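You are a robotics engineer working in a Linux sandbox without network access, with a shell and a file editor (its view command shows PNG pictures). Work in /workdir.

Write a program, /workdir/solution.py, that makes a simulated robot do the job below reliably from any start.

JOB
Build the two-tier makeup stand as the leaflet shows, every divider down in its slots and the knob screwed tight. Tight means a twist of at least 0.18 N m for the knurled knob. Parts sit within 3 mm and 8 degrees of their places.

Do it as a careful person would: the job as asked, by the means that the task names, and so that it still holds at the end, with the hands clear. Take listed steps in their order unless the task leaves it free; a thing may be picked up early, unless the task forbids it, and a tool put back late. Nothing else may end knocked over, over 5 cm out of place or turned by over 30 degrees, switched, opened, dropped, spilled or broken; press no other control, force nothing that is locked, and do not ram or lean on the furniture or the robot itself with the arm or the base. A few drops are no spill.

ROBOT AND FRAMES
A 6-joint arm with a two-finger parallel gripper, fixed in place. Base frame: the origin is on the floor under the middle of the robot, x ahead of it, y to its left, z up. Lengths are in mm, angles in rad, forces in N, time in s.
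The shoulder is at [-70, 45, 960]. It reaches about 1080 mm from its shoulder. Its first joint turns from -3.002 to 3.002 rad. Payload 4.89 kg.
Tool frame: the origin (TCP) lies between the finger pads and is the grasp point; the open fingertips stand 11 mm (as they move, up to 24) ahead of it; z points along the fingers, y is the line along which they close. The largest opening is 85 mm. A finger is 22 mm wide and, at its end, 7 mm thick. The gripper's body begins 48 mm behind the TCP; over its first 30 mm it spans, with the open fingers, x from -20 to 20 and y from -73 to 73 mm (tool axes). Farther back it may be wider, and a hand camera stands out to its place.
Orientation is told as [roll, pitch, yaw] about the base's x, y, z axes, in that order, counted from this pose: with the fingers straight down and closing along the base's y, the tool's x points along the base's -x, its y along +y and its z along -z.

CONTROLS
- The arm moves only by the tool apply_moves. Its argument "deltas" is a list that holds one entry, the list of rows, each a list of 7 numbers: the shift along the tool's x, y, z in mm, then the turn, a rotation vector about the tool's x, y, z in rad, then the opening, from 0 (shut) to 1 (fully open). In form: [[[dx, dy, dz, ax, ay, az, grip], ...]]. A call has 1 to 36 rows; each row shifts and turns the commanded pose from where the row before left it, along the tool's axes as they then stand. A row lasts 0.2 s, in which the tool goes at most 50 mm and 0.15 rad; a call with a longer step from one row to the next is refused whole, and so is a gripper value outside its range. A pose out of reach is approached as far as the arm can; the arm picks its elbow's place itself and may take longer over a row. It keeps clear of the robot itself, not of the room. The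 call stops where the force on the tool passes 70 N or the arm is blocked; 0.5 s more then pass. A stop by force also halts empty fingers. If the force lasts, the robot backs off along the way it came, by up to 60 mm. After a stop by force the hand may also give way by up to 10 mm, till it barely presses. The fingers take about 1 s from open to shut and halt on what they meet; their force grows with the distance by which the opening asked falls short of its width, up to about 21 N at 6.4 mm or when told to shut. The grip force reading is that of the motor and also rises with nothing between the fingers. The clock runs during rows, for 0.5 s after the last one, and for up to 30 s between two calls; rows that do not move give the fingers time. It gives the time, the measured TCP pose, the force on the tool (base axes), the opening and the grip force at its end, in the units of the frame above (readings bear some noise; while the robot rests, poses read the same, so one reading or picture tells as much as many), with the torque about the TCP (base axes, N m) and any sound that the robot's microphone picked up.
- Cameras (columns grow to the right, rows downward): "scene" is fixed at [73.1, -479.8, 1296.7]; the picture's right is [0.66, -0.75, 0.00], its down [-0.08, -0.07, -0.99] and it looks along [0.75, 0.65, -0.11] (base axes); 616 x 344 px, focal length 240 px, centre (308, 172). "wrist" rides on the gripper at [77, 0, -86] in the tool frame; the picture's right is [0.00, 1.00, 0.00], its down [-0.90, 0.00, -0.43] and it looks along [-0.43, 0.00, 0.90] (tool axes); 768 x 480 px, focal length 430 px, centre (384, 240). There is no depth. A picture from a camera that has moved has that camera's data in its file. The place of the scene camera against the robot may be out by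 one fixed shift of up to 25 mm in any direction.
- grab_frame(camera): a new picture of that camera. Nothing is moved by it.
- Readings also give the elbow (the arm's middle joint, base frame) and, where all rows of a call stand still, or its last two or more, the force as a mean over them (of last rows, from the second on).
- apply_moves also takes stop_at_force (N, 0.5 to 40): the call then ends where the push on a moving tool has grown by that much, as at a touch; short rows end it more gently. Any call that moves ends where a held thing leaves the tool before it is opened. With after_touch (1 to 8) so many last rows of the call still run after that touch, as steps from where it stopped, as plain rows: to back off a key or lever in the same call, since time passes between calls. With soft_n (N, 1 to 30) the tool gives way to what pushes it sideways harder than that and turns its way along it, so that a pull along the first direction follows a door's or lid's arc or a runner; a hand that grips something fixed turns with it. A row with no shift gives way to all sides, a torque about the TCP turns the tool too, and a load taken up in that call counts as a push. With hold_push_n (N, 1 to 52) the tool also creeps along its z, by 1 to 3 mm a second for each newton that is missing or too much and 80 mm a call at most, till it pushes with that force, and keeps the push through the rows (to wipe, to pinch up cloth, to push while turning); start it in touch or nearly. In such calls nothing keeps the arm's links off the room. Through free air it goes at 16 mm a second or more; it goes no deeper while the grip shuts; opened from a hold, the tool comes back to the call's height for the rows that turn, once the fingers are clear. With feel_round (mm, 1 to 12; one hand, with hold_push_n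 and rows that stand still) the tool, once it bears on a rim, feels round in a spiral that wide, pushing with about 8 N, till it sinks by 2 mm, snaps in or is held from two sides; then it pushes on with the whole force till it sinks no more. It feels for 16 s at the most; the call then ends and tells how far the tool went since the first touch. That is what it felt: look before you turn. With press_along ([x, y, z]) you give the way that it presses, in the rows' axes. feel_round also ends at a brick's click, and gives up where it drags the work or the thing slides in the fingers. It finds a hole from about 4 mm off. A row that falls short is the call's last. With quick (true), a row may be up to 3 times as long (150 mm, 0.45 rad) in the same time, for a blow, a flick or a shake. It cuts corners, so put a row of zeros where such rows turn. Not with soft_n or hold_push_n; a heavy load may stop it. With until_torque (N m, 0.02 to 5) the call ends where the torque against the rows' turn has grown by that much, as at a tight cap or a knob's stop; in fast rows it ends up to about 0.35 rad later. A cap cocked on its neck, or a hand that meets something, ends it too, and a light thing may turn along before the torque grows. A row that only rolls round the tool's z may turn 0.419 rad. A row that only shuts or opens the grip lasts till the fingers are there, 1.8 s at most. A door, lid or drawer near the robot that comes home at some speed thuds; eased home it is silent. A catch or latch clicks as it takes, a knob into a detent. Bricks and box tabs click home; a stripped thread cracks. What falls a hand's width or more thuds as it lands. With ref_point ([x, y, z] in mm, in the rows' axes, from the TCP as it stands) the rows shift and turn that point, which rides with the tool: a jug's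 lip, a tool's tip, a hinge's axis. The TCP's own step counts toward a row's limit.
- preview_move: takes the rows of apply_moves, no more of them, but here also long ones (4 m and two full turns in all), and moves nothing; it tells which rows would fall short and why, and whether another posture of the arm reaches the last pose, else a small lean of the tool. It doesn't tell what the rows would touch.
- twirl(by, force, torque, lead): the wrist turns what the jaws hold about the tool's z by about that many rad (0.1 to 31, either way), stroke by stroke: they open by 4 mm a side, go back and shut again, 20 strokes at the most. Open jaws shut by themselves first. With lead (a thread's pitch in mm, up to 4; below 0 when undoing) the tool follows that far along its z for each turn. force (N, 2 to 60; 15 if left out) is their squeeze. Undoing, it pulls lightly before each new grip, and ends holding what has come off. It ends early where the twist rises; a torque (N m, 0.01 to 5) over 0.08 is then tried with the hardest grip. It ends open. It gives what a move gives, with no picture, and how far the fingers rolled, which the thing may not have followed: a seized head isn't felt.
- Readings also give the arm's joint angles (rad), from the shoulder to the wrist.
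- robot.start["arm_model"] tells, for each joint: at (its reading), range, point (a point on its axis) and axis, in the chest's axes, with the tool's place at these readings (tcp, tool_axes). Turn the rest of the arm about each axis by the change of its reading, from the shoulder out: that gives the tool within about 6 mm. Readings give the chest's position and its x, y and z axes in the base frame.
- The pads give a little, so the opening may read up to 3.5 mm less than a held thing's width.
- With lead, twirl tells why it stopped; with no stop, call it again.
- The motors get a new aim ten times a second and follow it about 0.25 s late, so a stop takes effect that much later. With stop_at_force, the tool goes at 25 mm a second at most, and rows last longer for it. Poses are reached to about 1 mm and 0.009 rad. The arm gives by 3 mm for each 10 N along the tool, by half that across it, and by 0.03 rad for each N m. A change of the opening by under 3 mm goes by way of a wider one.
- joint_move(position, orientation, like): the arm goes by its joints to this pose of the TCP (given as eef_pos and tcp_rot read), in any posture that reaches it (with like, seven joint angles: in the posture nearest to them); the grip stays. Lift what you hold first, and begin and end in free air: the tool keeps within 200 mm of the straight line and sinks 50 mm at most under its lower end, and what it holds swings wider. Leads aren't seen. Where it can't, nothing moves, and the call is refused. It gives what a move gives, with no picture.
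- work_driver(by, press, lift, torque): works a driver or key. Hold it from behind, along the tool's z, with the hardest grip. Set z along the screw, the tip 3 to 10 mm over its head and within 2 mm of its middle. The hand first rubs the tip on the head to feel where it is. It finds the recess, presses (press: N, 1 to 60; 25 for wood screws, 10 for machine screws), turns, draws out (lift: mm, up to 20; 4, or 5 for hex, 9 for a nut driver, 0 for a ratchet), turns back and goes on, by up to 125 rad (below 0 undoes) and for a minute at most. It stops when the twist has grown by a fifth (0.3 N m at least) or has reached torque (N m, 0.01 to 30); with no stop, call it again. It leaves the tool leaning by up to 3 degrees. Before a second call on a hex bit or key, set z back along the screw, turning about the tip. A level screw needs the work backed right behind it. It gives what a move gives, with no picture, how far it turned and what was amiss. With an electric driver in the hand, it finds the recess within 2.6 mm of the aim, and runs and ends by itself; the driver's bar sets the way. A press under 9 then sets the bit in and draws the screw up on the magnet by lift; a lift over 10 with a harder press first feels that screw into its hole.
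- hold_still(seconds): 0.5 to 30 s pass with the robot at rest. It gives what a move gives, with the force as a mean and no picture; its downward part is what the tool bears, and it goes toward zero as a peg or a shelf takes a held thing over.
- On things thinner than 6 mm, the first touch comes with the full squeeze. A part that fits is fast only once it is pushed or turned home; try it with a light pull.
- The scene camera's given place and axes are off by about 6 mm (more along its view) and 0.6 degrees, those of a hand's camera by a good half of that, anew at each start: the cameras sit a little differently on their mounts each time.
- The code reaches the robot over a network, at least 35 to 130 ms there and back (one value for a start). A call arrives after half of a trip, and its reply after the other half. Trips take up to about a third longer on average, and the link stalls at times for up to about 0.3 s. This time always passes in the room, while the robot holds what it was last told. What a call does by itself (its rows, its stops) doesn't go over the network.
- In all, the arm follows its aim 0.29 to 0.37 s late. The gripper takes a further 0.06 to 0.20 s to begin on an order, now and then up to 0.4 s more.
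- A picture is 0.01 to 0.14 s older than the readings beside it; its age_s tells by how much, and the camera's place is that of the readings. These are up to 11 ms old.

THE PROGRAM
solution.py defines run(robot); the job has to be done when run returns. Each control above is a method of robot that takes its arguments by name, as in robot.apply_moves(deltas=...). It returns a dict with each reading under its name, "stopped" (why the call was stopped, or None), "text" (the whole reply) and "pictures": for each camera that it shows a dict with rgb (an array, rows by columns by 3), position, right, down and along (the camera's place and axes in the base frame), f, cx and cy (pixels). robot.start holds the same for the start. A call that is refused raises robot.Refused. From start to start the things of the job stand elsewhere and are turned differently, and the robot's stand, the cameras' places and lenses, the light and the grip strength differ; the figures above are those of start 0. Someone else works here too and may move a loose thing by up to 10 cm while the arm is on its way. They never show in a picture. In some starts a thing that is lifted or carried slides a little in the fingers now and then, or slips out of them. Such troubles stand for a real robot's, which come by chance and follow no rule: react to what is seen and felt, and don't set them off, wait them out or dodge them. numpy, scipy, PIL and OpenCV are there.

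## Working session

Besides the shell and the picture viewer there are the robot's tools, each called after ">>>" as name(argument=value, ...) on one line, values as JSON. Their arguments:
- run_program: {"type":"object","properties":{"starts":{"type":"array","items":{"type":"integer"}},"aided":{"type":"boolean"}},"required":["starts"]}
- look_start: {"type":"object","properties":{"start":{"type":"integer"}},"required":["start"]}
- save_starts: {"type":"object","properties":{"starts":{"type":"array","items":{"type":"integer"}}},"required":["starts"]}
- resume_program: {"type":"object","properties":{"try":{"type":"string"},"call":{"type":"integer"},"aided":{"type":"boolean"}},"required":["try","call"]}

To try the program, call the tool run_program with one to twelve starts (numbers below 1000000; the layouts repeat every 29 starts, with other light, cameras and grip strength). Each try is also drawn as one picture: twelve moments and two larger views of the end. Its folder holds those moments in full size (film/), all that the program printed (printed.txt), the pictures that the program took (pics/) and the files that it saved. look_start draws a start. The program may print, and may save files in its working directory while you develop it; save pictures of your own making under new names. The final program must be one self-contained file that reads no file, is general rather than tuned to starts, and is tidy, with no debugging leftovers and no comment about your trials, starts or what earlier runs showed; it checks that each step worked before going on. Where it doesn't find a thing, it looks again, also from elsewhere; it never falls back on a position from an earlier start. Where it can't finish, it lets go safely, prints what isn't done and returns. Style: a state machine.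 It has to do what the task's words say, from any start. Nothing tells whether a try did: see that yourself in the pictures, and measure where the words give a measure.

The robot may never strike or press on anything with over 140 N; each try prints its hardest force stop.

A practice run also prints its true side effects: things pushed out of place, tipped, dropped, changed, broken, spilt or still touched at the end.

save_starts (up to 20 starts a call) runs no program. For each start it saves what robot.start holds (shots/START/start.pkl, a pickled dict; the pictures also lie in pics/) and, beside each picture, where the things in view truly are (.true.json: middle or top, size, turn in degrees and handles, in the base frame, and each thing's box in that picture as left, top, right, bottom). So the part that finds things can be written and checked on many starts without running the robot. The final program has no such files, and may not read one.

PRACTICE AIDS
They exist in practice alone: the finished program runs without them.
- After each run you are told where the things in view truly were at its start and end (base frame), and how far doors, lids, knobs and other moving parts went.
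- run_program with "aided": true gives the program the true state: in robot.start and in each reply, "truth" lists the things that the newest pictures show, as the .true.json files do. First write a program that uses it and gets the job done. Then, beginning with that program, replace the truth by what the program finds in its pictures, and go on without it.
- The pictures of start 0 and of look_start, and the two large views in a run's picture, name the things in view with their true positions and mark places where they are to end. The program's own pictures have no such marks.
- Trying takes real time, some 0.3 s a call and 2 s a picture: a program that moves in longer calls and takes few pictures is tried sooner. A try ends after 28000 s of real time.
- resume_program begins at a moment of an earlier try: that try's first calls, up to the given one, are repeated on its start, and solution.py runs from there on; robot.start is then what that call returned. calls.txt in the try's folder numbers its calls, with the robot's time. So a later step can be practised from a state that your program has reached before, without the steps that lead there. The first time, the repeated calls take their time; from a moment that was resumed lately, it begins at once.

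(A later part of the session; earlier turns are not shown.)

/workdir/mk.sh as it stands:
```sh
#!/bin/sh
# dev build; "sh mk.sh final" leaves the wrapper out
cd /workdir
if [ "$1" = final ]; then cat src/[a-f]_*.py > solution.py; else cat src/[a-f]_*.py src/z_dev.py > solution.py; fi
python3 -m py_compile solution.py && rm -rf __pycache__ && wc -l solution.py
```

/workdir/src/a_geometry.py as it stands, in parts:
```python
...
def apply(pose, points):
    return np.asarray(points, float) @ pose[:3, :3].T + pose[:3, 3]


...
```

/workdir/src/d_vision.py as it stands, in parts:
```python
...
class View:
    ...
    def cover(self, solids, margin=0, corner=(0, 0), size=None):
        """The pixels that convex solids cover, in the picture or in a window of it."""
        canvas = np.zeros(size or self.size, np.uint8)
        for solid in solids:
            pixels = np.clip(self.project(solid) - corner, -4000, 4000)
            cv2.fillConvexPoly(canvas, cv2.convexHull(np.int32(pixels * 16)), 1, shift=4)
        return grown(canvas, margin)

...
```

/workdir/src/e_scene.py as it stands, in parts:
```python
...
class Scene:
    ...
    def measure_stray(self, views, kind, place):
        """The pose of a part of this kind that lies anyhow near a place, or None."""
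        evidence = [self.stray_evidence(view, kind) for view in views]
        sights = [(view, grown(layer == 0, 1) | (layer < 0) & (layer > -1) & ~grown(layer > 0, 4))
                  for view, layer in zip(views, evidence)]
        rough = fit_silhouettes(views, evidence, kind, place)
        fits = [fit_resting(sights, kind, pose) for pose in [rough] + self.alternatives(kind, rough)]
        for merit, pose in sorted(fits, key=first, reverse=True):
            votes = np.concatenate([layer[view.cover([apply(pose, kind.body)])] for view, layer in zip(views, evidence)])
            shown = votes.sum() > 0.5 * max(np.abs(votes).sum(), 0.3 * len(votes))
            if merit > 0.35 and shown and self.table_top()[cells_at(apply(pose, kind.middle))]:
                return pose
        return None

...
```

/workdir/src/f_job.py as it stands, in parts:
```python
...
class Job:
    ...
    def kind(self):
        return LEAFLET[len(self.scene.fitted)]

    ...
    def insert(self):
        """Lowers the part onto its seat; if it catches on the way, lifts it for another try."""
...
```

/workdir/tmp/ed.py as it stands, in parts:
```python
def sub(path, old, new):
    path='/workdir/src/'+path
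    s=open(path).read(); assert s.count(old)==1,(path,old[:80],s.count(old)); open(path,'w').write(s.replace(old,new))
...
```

```bash
cd /workdir && cat src/f_job.py src/z_dev.py
```

```text
# ----------------------------------------------------------------------- job

# The camera's distance from the shoulder, its height, and by how much of a step its bearings are offset.
SURVEY_RINGS = ((540, 1210, 0.0), (700, 1160, 0.5), (440, 1160, 0.5), (740, 1130, 0.0))
SURVEY_STEP = 0.35
CALIBRATION_VIEWS = ((1.6, 460, 190), (1.7, 235, 0), (0, 460, -190), (-1.6, 460, 190), (-1.7, 235, 0), (0, 235, 0))
NUDGES = (0.0, 0.0, 0.6, -0.6, 1.2, -1.2, 0.0, 1.8, -1.8)   # sideways, from try to try
LEAD_IN = 1.5           # a divider enters the hub's slot this far out from its place
PITCH = 1.25            # of the knob's thread
TIGHT = 0.28            # N m
MOST_VISITS = 12        # to one state for one part


class Stuck(Exception):
    """The job can't go on; the text says why."""


class Job:
    """The state machine: each state is a method that gives the next state."""

    def __init__(self, robot):
        self.robot = robot
        self.arm = Arm(robot)
        self.scene = Scene()
        self.planner = Planner(self.arm, self.scene)
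        self.mount = np.eye(4)      # how the camera sits, against where it is said to be
        self.visits = Counter()
        self.bearings = []          # in which to look for the table at first
        self.pose = None            # where the next part stands
        self.astray = False         # whether it has left its first place
        self.width = 0.0            # across which it is held
        self.grip = None            # the tool's pose in its frame, as planned
        self.held = None            # its pose in the tool's frame, while it is held
        self.rest = None            # the tool's pose for setting it down on the table
        self.slot = 0               # which of the four slots a divider goes into
        self.angle = 0.0            # the part's turn on its seat
        self.drop = 0.0             # how far over its seat it is let go
        self.misses = 0             # how often it has failed to go in

    def run(self):
        state = self.survey
        try:
            while state:
                self.visits[state] += 1
                if self.visits[state] > MOST_VISITS:
                    raise Stuck(f'the step "{state.__name__}" keeps failing')
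                state = state()
        except (Stuck, self.robot.Refused) as reason:
            self.give_up(reason)

    @property
    def kind(self):
        return LEAFLET[len(self.scene.fitted)]

    # Looking.

    def look(self):
        """Takes a picture, which also tells exactly where the tool is."""
        view = View(self.robot.grab_frame(camera='wrist')['pictures']['wrist'], self.mount, self.arm.opening)
        self.arm.correct(view.tool)
        return view

    def look_from(self, pose):
        self.arm.grip = FULL_OPENING
        self.arm.travel(pose, FREE_HEIGHT)
        view = self.look()
        self.scene.note_table(view)
        return view

    def look_at_stand(self, heading=0.0, distance=235.0):
        top = self.scene.tray().seat + 45
        return self.look_from(self.arm.viewpoint(self.scene.base[:3, 3] * [1, 1, 0] + top * UP, distance, heading))

    def sweep(self, rings):
        """Yields views of the whole table, ring by ring round the robot."""
        arm = self.arm

        def over_table(stops):
            cells = CELLS[largest_patch(self.scene.table)].T
            bearings = np.r_[self.bearings, arm.bearing(cells)[np.abs(gap(cells, arm.shoulder) - 750) < 250]]
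            return [stop for stop in stops if bearings.min() + 0.1 < stop < bearings.max() - 0.1]

        for radius, z, offset in rings:
            left = list(SURVEY_STEP * (np.arange(-7, 8) + offset))
            while stops := over_table(left):
                stop = min(stops, key=lambda stop: abs(stop - arm.bearing(arm.aim[:3, 3])))
                left.remove(stop)
                yield self.look_from(arm.viewpoint(arm.around(stop, radius, z), 0, lean=-0.18))

    # States: finding things.

    def survey(self):
        """Looks over the table for the base and all parts."""
        scene = self.scene
        scene.seen.pop(BASE, None)
        self.bearings += [self.arm.bearing(self.arm.aim[:3, 3]) + side for side in (-0.5, 0.5)]
        for ring in SURVEY_RINGS:
            for view in self.sweep([ring]):
                scene.note(view, [BASE] + scene.loose(), view.fingers)
            if len(scene.seen) > len(scene.loose()):
                break
        if BASE not in scene.seen:
            raise Stuck('the base is nowhere to be seen')
        return self.calibrate_camera

    def calibrate_camera(self):
        """Measures the camera's mount, and the base, from views all round the base."""
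        place = self.scene.seen[BASE][1][0][:3, 3]
        views, bases = [], []
        for heading, distance, aside in CALIBRATION_VIEWS:
            view = self.look_from(self.arm.viewpoint(place + 40 * UP, distance, heading, aside=aside))
            found = self.scene.sightings(view, BASE, view.fingers)
            if not found:
                return self.survey
            self.scene.seen[BASE] = max(found, key=first)
            rough = self.scene.seen[BASE][1][0]
            views.append(view)
            bases.append(view.fit(BASE, rough, (8, 8, 8, 0.02, 0.02, 0), view.fingers, (12, 6, 3), marks=False)[0])
            if gap(rough[:3, 3], place) > 25:
                return self.calibrate_camera
            place = rough[:3, 3]
        mount, base, rim_share = calibrate(views, bases)
        base, share = view.measure(BASE, base, view.fingers)
        if min(rim_share, share) < 0.7:
            return self.calibrate_camera
        self.mount, self.scene.base = mount, base
        return self.locate

    def locate(self):
        """Finds the next part: where it was last seen, else anywhere on the table."""
        if self.astray or self.visits[self.locate] > 4:
            return self.search
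        if self.kind in self.scene.seen and self.look_closely():
            return self.choose_grip
        for view in self.sweep(SURVEY_RINGS):
            self.scene.note(view, self.scene.loose(), view.fingers)
            if self.kind in self.scene.seen and self.look_closely():
                return self.choose_grip
        return self.search

    def look_closely(self):
        """Measures the next part from near by, following it if it has been moved; tells whether it is there."""
        kind, scene, arm = self.kind, self.scene, self.arm
        poses = scene.seen.pop(kind)[1]
        for heading, distance in ((0, 280), (0, 280), (1.5, 330), (-1.5, 330)):
            middle = np.mean([pose[:3, 3] for pose in poses], 0)
            if kind in DIVIDERS:
                heading += wrap(yaw_of(poses[0]) + QUARTER / 2 - arm.bearing(middle), QUARTER)
            view = self.look_from(arm.viewpoint(middle + kind.height / 2 * UP, distance, heading))
            scene.note(view, scene.loose(), view.fingers)
            if kind not in scene.seen:
                continue
            score, poses = scene.seen.pop(kind)
            fits = [view.measure(kind, pose, view.fingers | scene.stand_cover(view)) for pose in poses]
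            stayed = gap(np.mean([pose[:3, 3] for pose in poses], 0), middle) < 30
            if stayed and min(share for _, share in fits) > 0.4:
                poses = [pose for pose, _ in fits]
                scene.seen[kind] = score, min(poses, poses[::-1], key=lambda row: gap(row[0][:3, 3], arm.shoulder))
                return True
        return False

    def search(self):
        """Finds a part that is astray, however it lies: first where it was last, then anywhere on the table."""
        kind, scene, arm = self.kind, self.scene, self.arm
        self.astray = True
        scene.take(kind)
        last = np.r_[(scene.base if self.pose is None else self.pose)[:2, 3], TABLE]
        nearby = (self.look_from(arm.viewpoint(last, 400, heading)) for heading in (0, 1.6, -1.6))
        tried = []
        for view in itertools.chain(nearby, self.sweep(SURVEY_RINGS)):
            scene.track(view, view.fingers)
            for place in sorted(scene.stray_places(view, kind), key=lambda place: gap(place, last)):
                if len(tried) < MOST_VISITS and all(gap(place, other) > 40 for other in tried):
                    tried.append(place)
                    views = [self.look_from(arm.viewpoint(place + 20 * UP, 270, heading, 0.1))
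                             for heading in (-1.9, 0, 1.9)]
                    pose = scene.measure_stray(views, kind, place)
                    if pose is not None:
                        return self.found(pose, views[1])
        raise Stuck(f'no {kind.name} is to be seen')

    def found(self, pose, view):
        """Records a stray part's pose, and gives the state that takes it."""
        kind, scene = self.kind, self.scene
        standing = pose[2, 2] > 0.9999 and pose[2, 3] < RACK_FLOOR + 1
        self.pose = view.measure(kind, pose, view.fingers)[0] if standing and kind.period == QUARTER else pose
        scene.seen[kind] = 1.0, [self.pose] + scene.seen.get(kind, (0.0, []))[1]
        return self.choose_grip if standing else self.retrieve

    # States: taking a part.

    def choose_grip(self):
        """Plans a grip by which the part can be fitted."""
        self.pose, self.grip, self.slot = self.planner.choose(self.kind)
        self.width = self.kind.grip.width
        return self.retrieve if self.grip is None else self.grasp

    def grasp(self):
        """Goes down round the part, shuts the fingers, and measures how it sits in them."""
        kind, arm = self.kind, self.arm
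        hover = kind.height - kind.grip.low + 15
        arm.grip = kind.grip.opening
        arm.travel(shifted(self.pose @ self.grip, hover * UP), FREE_HEIGHT)
        if self.centre(hover) and arm.sink(hover - 3) and self.centre(0):
            arm.open(0)
            if self.holds():
                self.measure_hold()
                return self.lift
            arm.open(kind.grip.opening)
        arm.rise(hover, step=8.0)
        return self.locate

    def centre(self, height):
        """Measures the part and moves to a height over the grip on it; tells whether it is still there."""
        kind, view = self.kind, self.look()
        doubt = 0.5 if kind in DIVIDERS else 2, 2, 0, 0, 0, 0.03 * bool(kind.period)
        pose, share = view.fit(kind, self.pose, doubt, view.fingers, (10, 4, 2))
        if share > 0.35:
            self.pose = pose
            self.arm.line(shifted(pose @ self.grip, height * UP), step=2.0)
        return share > 0.35

    def holds(self):
        return -3.5 < self.arm.opening - self.width < 3

    def measure_hold(self):
        """Measures the part in the shut fingers, which have drawn it to their middle."""
        kind, view = self.kind, self.look()
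        across = view.tool[:3, 1] * [1, 1, 0]
        pose = shifted(self.pose, across * (across @ (view.tool - self.pose)[:3, 3]))
        if kind in DIVIDERS:
            pose = spun(pose, wrap(np.arctan2(across[1], across[0]) + QUARTER - yaw_of(pose), np.pi))
        else:
            fitted, share = view.fit(kind, pose, (1, 1, 0, 0, 0, 0.02 * bool(kind.period)), view.fingers)
            pose = fitted if share > 0.35 else pose
        self.pose, self.held = pose, inverse(view.tool) @ pose

    def lift(self):
        """Lifts the part clear of its neighbours."""
        self.arm.rise(lift_off(self.kind), step=8.0)
        self.scene.take(self.kind)
        self.misses = 0
        return self.carry if self.holds() else self.dropped

    def carry(self):
        """Brings the part over its seat."""
        kind, arm = self.kind, self.arm
        obstacles = self.scene.obstacles()
        placing = self.planner.placing(kind, self.held, self.slot, obstacles)
        if placing is None:
            self.rest = self.planner.resting_place(kind, self.held, self.width, np.eye(3), obstacles)
            return self.set_down
        self.angle, self.drop = placing
        goal = self.over_seat(CARRYING_HEIGHT)
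        if kind is TIER:
            return self.find_stand
        arm.travel(goal, goal[2, 3])
        return self.align

    def retrieve(self):
        """Takes up a part that has fallen over, or can't be fitted from where it stands, to set it down better."""
        kind, arm = self.kind, self.arm
        plan = self.planner.retrieval(kind, self.pose)
        if plan is None:
            raise Stuck(f'the hand can\'t get at the {kind.name}')
        self.width, self.grip, self.rest = plan
        tool, hover = self.pose @ self.grip, np.ptp(kind.heights(self.pose)) + 12
        arm.grip = spread(self.width)
        arm.travel(shifted(tool, hover * UP), FREE_HEIGHT)
        view = self.look()
        if view.fit(kind, self.pose, (1, 1, 1, 0, 0, 0), view.fingers, (3, 2), marks=False)[1] < 0.25:
            return self.search
        arm.line(shifted(tool, hover * UP), step=2.0)
        arm.sink(hover - 7, step=2.0)
        self.steer(shifted(tool, 7 * UP), np.zeros(3), tool[:3, :2], (1.0, 0.5))
        arm.sink(7, step=1.0)
        arm.open(0)
        if not self.holds():
            arm.open(spread(self.width))
            arm.rise(hover, step=6.0)
            return self.search
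        self.held = inverse(self.look().tool) @ self.pose
        self.scene.take(kind)
        if not self.comes_free(hover):
            self.let_go()
            raise Stuck(f'the {kind.name} is stuck')
        return self.set_down

    def set_down(self):
        """Sets the held part down on the table."""
        kind, arm = self.kind, self.arm
        if self.rest is None:
            raise Stuck(f'there is no place to set the {kind.name} down')
        above = shifted(self.rest, 60 * UP)
        if self.holds():
            arm.travel(above, CARRYING_HEIGHT + kind.radius + 40)
        if not self.holds():
            return self.dropped
        self.look()
        arm.line(above, step=2.0)
        self.lay_down(60)
        return self.search

    def lay_down(self, depth):
        """Lowers the held part onto what is about this far under it, and lets go."""
        if self.arm.sink(depth - 12):
            self.arm.sink(20, step=1.5)
        self.pose = self.arm.aim @ self.held
        self.let_go()

    def let_go(self):
        self.arm.ease()
        self.arm.open(spread(self.width))
        self.arm.rise(30, step=6.0)
        self.held = None

    def dropped(self):
        """Starts anew on a part that has left the fingers. Over the stand, it may have fallen into place."""
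        self.pose, self.held = self.arm.aim @ self.held, None
        seat = self.scene.base @ self.scene.seat(self.kind, self.slot)
        return self.inspect if gap(self.pose[:3, 3], seat[:3, 3]) < 10 else self.search

    # States: fitting a part.

    def over_seat(self, height):
        """The tool's pose that puts the held part over its seat, with its underside at this height."""
        seat = self.scene.base @ self.scene.seat(self.kind, self.slot)
        nudge = NUDGES[self.misses % len(NUDGES)]
        if self.kind in DIVIDERS:
            seat = seat @ frame((LEAD_IN, nudge, 0))
        else:
            seat = seat @ upright(nudge * direction(self.misses), 0.03 * nudge)
        return shifted(spun(seat, self.angle), (height - self.kind.seat) * UP) @ inverse(self.held)

    def hidden_by_hand(self, view):
        """The pixels that the fingers and the held part cover, even if it has slid down."""
        body = apply(view.tool @ self.held, self.kind.body)
        return view.fingers | view.cover([np.r_[body, body - 8 * UP]], 4)

    def find_stand(self):
        """Measures the stand from beside it, where the held part doesn't hide it."""
        arm, scene = self.arm, self.scene
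        goal = self.over_seat(CARRYING_HEIGHT)
        inward = goal[:3, 1] * np.sign(goal[:3, 1] @ (arm.shoulder - goal[:3, 3]))
        for aside, up in ((200, 50), (-200, 120), (0, 120), (280, 170), (-280, 170)):
            arm.travel(arm.within_reach(shifted(goal, aside * inward + up * UP)), goal[2, 3])
            if not self.holds():
                return self.dropped
            last, view = scene.base, self.look()
            if scene.track(view, self.hidden_by_hand(view)):
                if gap(last[:3, 3], scene.base[:3, 3]) > 3:
                    return self.carry
                goal = self.over_seat(CARRYING_HEIGHT)
                arm.travel(goal, goal[2, 3])
                return self.align
        raise Stuck('the stand is no longer to be seen')

    def align(self):
        """Steers the part to just over the post or the hub's slot."""
        kind, arm, scene = self.kind, self.arm, self.scene
        if not self.holds():
            return self.dropped
        last, view = scene.base, self.look()
        if kind is not TIER and not scene.track(view, self.hidden_by_hand(view)):
            return self.find_stand
        if gap(last[:3, 3], scene.base[:3, 3]) > 3:
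            return self.carry
        arm.line(self.over_seat(CARRYING_HEIGHT), step=4.0)
        arm.sink(CARRYING_HEIGHT - entry(kind) - 10, step=5.0)
        goal, seat = self.over_seat(entry(kind) + 10), scene.base @ scene.seat(kind, self.slot)
        thin = kind in DIVIDERS
        entering = (goal @ self.held)[:3, 3] - thin * kind.radius * seat[:3, 0]
        self.steer(goal, apply(inverse(goal), entering), seat[:3, :2], (0.9, 0.35) if thin else 0.6)
        return self.insert

    def steer(self, goal, point, axes, tolerance):
        """Shifts the tool level till a point of its frame is where it would be at the goal, along two axes."""
        for _ in range(3):
            error = (apply(goal, point) - apply(self.look().tool, point)) * [1, 1, 0]
            if np.all(np.abs(error @ axes) < tolerance):
                break
            self.arm.line(shifted(self.arm.aim, error))

    def underside(self):
        return (self.arm.aim @ self.held)[2, 3]

    def sink_to(self, height, step=4.0):
        return self.arm.sink(self.underside() - height, step)

    def insert(self):
        """Lowers the part onto its seat; if it catches on the way, lifts it for another try."""
        kind, arm = self.kind, self.arm
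        if kind in DIVIDERS:
            outward = (self.scene.base @ self.scene.seat(kind, self.slot))[:3, 0]
            if self.sink_to(entry(kind) + 3, 1.0) and arm.feel(7.5):
                arm.line(shifted(arm.aim, -LEAD_IN * outward))
                if self.sink_to(kind.seat + 22):
                    self.sink_to(kind.seat + (self.drop or -5), 1.5)
        elif self.sink_to(max(POST_TOP - 10, kind.seat + 3), 1.5) and self.sink_to(kind.seat + self.drop + 12):
            self.sink_to(kind.seat + (self.drop or -5), 1.5)
        if not self.holds():
            return self.dropped
        slide = min(7 + 4 * self.misses, 15)     # the part may have slid down in the fingers
        if self.underside() < (STUD_TOP - 1 if kind is KNOB else kind.seat + self.drop) + slide:
            return self.start_thread if kind is KNOB else self.release
        return self.withdraw

    def withdraw(self):
        """Lifts the part for another try, unless it has become fast on the stand."""
        self.misses += 1
        if self.comes_free(CARRYING_HEIGHT - self.underside()):
            return self.carry
        return self.tighten if self.kind is KNOB else self.release

    def comes_free(self, height):
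        """Lifts the held part without pulling hard; tells whether it isn't fast."""
        arm, goal = self.arm, shifted(self.arm.aim, height * UP)
        if not arm.line(goal, step=4.0, guard=TOUCH) and self.holds():
            if arm.tug():
                return False
            arm.line(goal, step=4.0)
        return True

    def release(self):
        self.let_go()
        return self.inspect

    def start_thread(self):
        """Turns the knob without letting go, and tries with a light pull whether its thread has taken."""
        arm = self.arm
        start, axis = arm.aim, (arm.aim @ self.held)[:3, 3]
        angles = np.arange(0.1, WRIST_RANGE - 0.5 - arm.posture(start)[1], 0.12)
        arm.follow([shifted(turned(start, -angle * UP, axis), -angle * PITCH / 2 / np.pi * UP) for angle in angles],
                   rest=3)
        arm.ease()
        return self.tighten if arm.tug() else self.withdraw

    def tighten(self):
        """Screws the knob down, until it has twice in a row resisted with the full torque."""
        arm, stops = self.arm, 0
        self.held = None
        for _ in range(8):
            reason = arm.twirl(by=15, force=15, torque=TIGHT, lead=PITCH)
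            stops = stops + 1 if 'torque asked for' in reason else 0
            if stops == 2 or 'nothing' in reason:
                break
        arm.open(KNOB.grip.opening)
        arm.rise(40, step=6.0)
        if stops < 2:
            raise Stuck('the knob doesn\'t get tight')
        return self.inspect

    def inspect(self):
        """Checks in a picture that the part is on its seat, and goes on to the next."""
        kind, scene = self.kind, self.scene
        self.pose, views = scene.base @ scene.seat(kind, self.slot), []
        for heading, distance in ((0, 235), (1.2, 235), (-1.2, 235), (0, 400), (0, 235)):
            if kind in DIVIDERS:
                heading += wrap(yaw_of(self.pose) + QUARTER - self.arm.bearing(self.pose[:3, 3]), np.pi)
            last, view = scene.base, self.look_at_stand(heading, distance)
            views.append(view)
            if scene.confirm(views, kind, self.slot):
                self.visits.clear()
                self.astray, self.pose = False, None
                return self.locate if scene.loose() else self.finish
            if gap(last[:3, 3], scene.base[:3, 3]) > 2:
                views = []
        return self.search

    def finish(self):
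        print('The stand is built and its knob is tight.')

    def give_up(self, reason):
        """Puts back what is in the hand, and says what isn't done."""
        if self.held is not None and self.holds():
            tool = self.pose @ inverse(self.held)
            self.arm.travel(shifted(tool, lift_off(self.kind) * UP), CARRYING_HEIGHT + self.kind.radius + 40)
            self.lay_down(lift_off(self.kind))
        self.arm.rise(max(FREE_HEIGHT - self.arm.aim[2, 3], 0.0))
        left = ', '.join(f'{self.scene.left(kind)} x {kind.name}' for kind in self.scene.loose())
        print(f'Stopped: {reason}. Not fitted: {left}. The knob is not tight.')


def run(robot):
    Job(robot).run()


# ---- development wrapper (not part of the final file)
import time, traceback, pickle, os, sys
np.set_printoptions(precision=2, suppress=True, linewidth=200)
_LOG = open('log.txt', 'w')
_T0 = time.time()
_LIMITS = [1100, 2700]
_S = dict(clock=0.0, truth=[], pics=0, job=None)
def log(*a): print('%6.1f' % _S['clock'], *a, file=_LOG, flush=True)
def P(p): return 'None' if p is None else '[%.1f %.1f %.1f y%.1f]' % (*p[:3, 3], np.degrees(yaw_of(p)))
_NAMES = {'base': 'stand base', 'knob': 'knurled knob'}
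def truth_near(kind, pose):
    c = apply(pose, kind.height / 2 * UP)
    ts = [t for t in _S['truth'] if t['name'] == _NAMES.get(kind.name, kind.name)]
    if not ts: return ''
    t = min(ts, key=lambda t: np.linalg.norm(np.array(t['centre']) - c))
    d = c - t['centre']
    if kind is BASE: d[2] = 0
    return 'err(%.1f %.1f %.1f y%.1f t%s)' % (*d, np.degrees(wrap(yaw_of(pose) - np.radians(t['yaw']), kind.period)) if kind.period else 0, t.get('tilt'))
class Spy:
    def __init__(s, robot): s._r = robot; s.start = robot.start; s.Refused = robot.Refused; s.n = 0
    def __getattr__(s, name):
        f = getattr(s._r, name)
        def call(**kw):
            if s.n > _LIMITS[0] or time.time() - _T0 > _LIMITS[1]: raise RuntimeError('watchdog')
            r = f(**kw); s.n += 1; _S['n'] = s.n
            _S['clock'] = r.get('clock', _S['clock'])
            if name == 'grab_frame':
                _S['truth'] = r.get('truth', []); _S['pics'] += 1
            elif name == 'twirl': log('   #%d twirl' % s.n, r['eef_pos'], r.get('fingers rolled'), r['stopped'])
            elif r.get('stopped'): log('   #%d stop' % s.n, r['eef_pos'], r['ft_force'], r['stopped'][:60])
            for l in r['text'].split('\n'):
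                if 'sound' in l or 'hear' in l: log('   #%d' % s.n, l)
            return r
        return call
def wrapm(cls, name, after):
    f = getattr(cls, name)
    def g(self, *a, **k):
        r = f(self, *a, **k); after(self, r, *a, **k); return r
    g.__name__ = name; setattr(cls, name, g)
def _state(name):
    f = getattr(Job, name)
    def g(self):
        log('#%d p%d' % (_S.get('n', 0), _S['pics']), name.upper(), self.kind.name if self.scene.loose() else '', 'w%.1f' % self.arm.opening,
            'under %.1f' % self.underside() if self.held is not None else '', 'F', self.arm.force)
        pickle.dump(dict(state=name, mount=self.mount, base=self.scene.base, fitted=[(k.name, p) for k, p in self.scene.fitted],
             seen={k.name: v for k, v in self.scene.seen.items()}, racks={k.name: v for k, v in self.scene.racks.items()}, table=np.packbits(self.scene.table),
             bearings=self.bearings, aim=self.arm.aim, armgrip=self.arm.grip, n=_S.get('n', 0), pics=_S['pics'], opening=self.arm.opening,
             own={k: v for k, v in vars(self).items() if k in ('pose', 'grip', 'held', 'slot', 'angle', 'drop', 'misses', 'astray', 'width', 'rest')}), _STATES); _STATES.flush()
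        return f(self)
    g.__name__ = name; setattr(Job, name, g)
_STATES = open('states.pkl', 'wb')
for _n in 'survey calibrate_camera locate choose_grip grasp lift carry search retrieve set_down dropped find_stand align insert withdraw release start_thread tighten inspect finish'.split():
    if hasattr(Job, _n): _state(_n)
wrapm(View, 'fit', lambda s, r, kind, pose, *a, **k: log('      p%d fit' % _S['pics'], kind.name, P(r[0]), 'share %.2f' % r[1], 'd', (r[0] - pose)[:3, 3], '%.1f' % np.degrees(wrap(yaw_of(r[0]) - yaw_of(pose))), truth_near(kind, r[0])))
wrapm(Scene, 'sightings', lambda s, r, view, kind, hidden: r and log('      p%d see' % _S['pics'], kind.name, [('%.2f' % sc, P(ps[0]), truth_near(kind, ps[0])) for sc, ps in {'%.2f' % x[0]: x for x in r}.values()]))
wrapm(Job, 'choose_grip', lambda s, r: s.grip is None or log('   grip lean %.2f slot' % heading_lean_roll(s.grip)[1], s.slot))
wrapm(Job, 'measure_hold', lambda s, r: log('   held', (s.held - inverse(s.grip))[:3, 3], turn_between(s.held, inverse(s.grip))))
_look = Job.look
def _lk(self):
    aim = self.arm.aim; v = _look(self)
    if self.held is not None: log('      p%d held' % _S['pics'], truth_near(self.kind, v.tool @ self.held), 'tool-aim', (v.tool - aim)[:3, 3], 1000 * turn_between(aim, v.tool))
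    return v
Job.look = _lk
wrapm(Arm, 'feel', lambda s, r, depth: log('      feel %.1f' % depth, r, 'aim z %.1f' % s.aim[2, 3], s.force, s.reading['moment']))
wrapm(Arm, 'tug', lambda s, r: log('   tug', r, 'aim z %.1f' % s.aim[2, 3], s.force))
def PP(kind, p): return 'None' if p is None else 'mid[%.1f %.1f %.1f] up[%.2f %.2f %.2f] low %.1f ' % (*apply(p, kind.middle), *p[2, :3], kind.heights(p).min()) + truth_near(kind, p)
_fs, _fe = fit_silhouettes, fit_edges
def fit_silhouettes(views, evidence, kind, place):
    r = _fs(views, evidence, kind, place); log('   p%d silhouette' % _S['pics'], place[:2], PP(kind, r)); return r
def fit_edges(sights, kind, pose, *a, **k):
    r = _fe(sights, kind, pose, *a, **k)
    if sys._getframe(1).f_code.co_name == 'confirm': log('      p%d edges' % _S['pics'], len(sights), kind.name, PP(kind, r[0]), 'share %.2f' % r[1], 'dz %.1f' % np.abs(kind.heights(r[0]) - kind.heights(pose)).max())
    return r
wrapm(Planner, 'retrieval', lambda s, r, kind, pose: log('   plan', r and ('width %.0f' % r[0], np.array(heading_lean_roll(pose @ r[1])), np.array(heading_lean_roll(r[2])), PP(kind, r[2] @ inverse(r[1])))))
_cal = calibrate
def calibrate(views, bases):
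    r = _cal(views, bases); log('   mount', r[0][:3, 3], 1000 * turn_between(np.eye(4), r[0]), 'share %.2f' % r[2]); return r
wrapm(Job, 'give_up', lambda s, r, reason: log('GAVE UP', reason))
def run(robot):
    t = time.time()
    try:
        Job(Spy(robot)).run()
    except Exception:
        log('CRASH', traceback.format_exc())
    log('END real %.0f cpu %.0f pics %d' % (time.time() - t, time.process_time(), _S['pics']))
wrapm(Scene, 'measure_stray', lambda s, r, views, kind, place: log('      p%d edges 3' % _S['pics'], kind.name, 'mid' if r is None else PP(kind, r), 'STRAY'))
```

```bash
cd /workdir && awk 'length > 120 {print FILENAME": "FNR": "length}' src/[a-f]_*.py; cat tmp/ed.py; cat tmp/sm.py; cat src/zz_chaos.py; nproc; ls runs | tail -20
```

```text
src/e_scene.py: 188: 121
def sub(path, old, new):
    path='/workdir/src/'+path
    s=open(path).read(); assert s.count(old)==1,(path,old[:80],s.count(old)); open(path,'w').write(s.replace(old,new))
def cut(path, start, end, new=''):
    path='/workdir/src/'+path
    s=open(path).read(); assert s.count(start)==1,(path,start,s.count(start)); i=s.index(start); j=s.index(end,i+1) if end else len(s)
    open(path,'w').write(s[:i]+new+s[j:])
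# summary of dev logs: python3 sm.py RUNNUMBER
import sys,glob,re,collections
for d in sorted(glob.glob('/workdir/runs/%03d_*'%int(sys.argv[1])),key=lambda d:int(d.split('start')[1])):
    try: L=open(d+'/log.txt').read().split('\n')
    except OSError: print(d,'no log'); continue
    ev=[]; cnt=collections.Counter(); part=0
    for l in L:
        m=re.match(r'\s*([\d.]+) #(\d+) p(\d+) ([A-Z_]+) (.*?) w',l)
        if m:
            t,n,p,st,k=m.groups()
            if st=='LOCATE' and prev=='INSPECT': cnt.clear()
            cnt[st]+=1; prev=st
            if st in('DROPPED','WITHDRAW','SEARCH','RETRIEVE','SET_DOWN') or st=='FIND_STAND' and k!='upper tier' or cnt[st]>1 and st in('SURVEY','CALIBRATE_CAMERA','LOCATE','CARRY','FIND_STAND') and not(st=='CARRY' and ev and ev[-1].startswith('WITH')):
                u=re.search(r'under ([\d.]+)',l)
                ev.append('%s(%s #%s p%s%s)'%(st[:8],k,n,p,' z'+u.group(1) if u and st in('WITHDRAW','DROPPED') else ''))
            if st=='FINISH': ev.append('DONE')
        elif 'GAVE UP' in l or 'CRASH' in l: ev.append(l.strip())
        elif 'sound' in l or 'hear' in l: ev.append(l.strip()[:60])
        elif 'END real' in l: ev.append(' '.join(l.split()))
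    print(d.split('/')[-1],' '.join(ev)[:int(sys.argv[2]) if len(sys.argv)>2 else 700])

# ---- chaos test (practice only): the whole job, letting parts go at random points of the carry
_LIMITS[:] = 1800, 3000
_C = dict(done=set(), rng=None)
_carry = Job.carry
def carry(self):
    if _C['rng'] is None:
        _C['rng'] = np.random.default_rng(int(abs(self.robot.start['eef_pos'][0]) * 10 + abs(self.robot.start['ft_force'][0]) * 1000 + abs(self.scene.base[0, 3])) + SEED_HERE)
    rng, n = _C['rng'], len(self.scene.fitted)
    if n in _C['done']: return _carry(self)
    _C['done'].add(n)
    if rng.uniform() > CHANCE_HERE: return _carry(self)
    placing = self.planner.placing(self.kind, self.held, self.slot, self.scene.obstacles())
    if placing is None: return _carry(self)
    self.angle, self.drop = placing
    arm, goal, share = self.arm, self.over_seat(CARRYING_HEIGHT), rng.uniform(*SHARE_HERE)
    follow, path = arm.follow, []
    arm.follow = lambda p, **k: path.extend(p)
    arm.travel(goal, goal[2, 3]); del arm.follow
    k = min(int(share * len(path)), len(path) - 1)
    if k > 2: arm.follow(path[:k - 2])
    arm.grip = min(self.width + 6, 85)
    arm.follow(path[max(k - 2, 0):k + 1])
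    log('TEST drop', self.kind.name, 'share %.2f at %.0f from the base' % (share, gap((arm.aim @ self.held)[:3, 3], self.scene.base[:3, 3])))
    return self.dropped
Job.carry = carry
2
019_start32
019_start4
019_start49
019_start5
019_start6
019_start9
020_start1
020_start10
020_start13
020_start7
021_start16
021_start2
021_start22
021_start7
022_start11
022_start14
022_start22
022_start25
022_start27
022_start3
```

```bash
cd /workdir && python3 - <<'E'
import sys; sys.path.insert(0,'tmp')
from ed import *
sub('e_scene.py', """            votes = np.concatenate([layer[view.cover([apply(pose, kind.body)])] for view, layer in zip(views, evidence)])
""", """            body = apply(pose, kind.body)
            votes = np.concatenate([layer[view.cover([body])] for view, layer in zip(views, evidence)])
""")
E
sh mk.sh
```

```text
1778 solution.py
```

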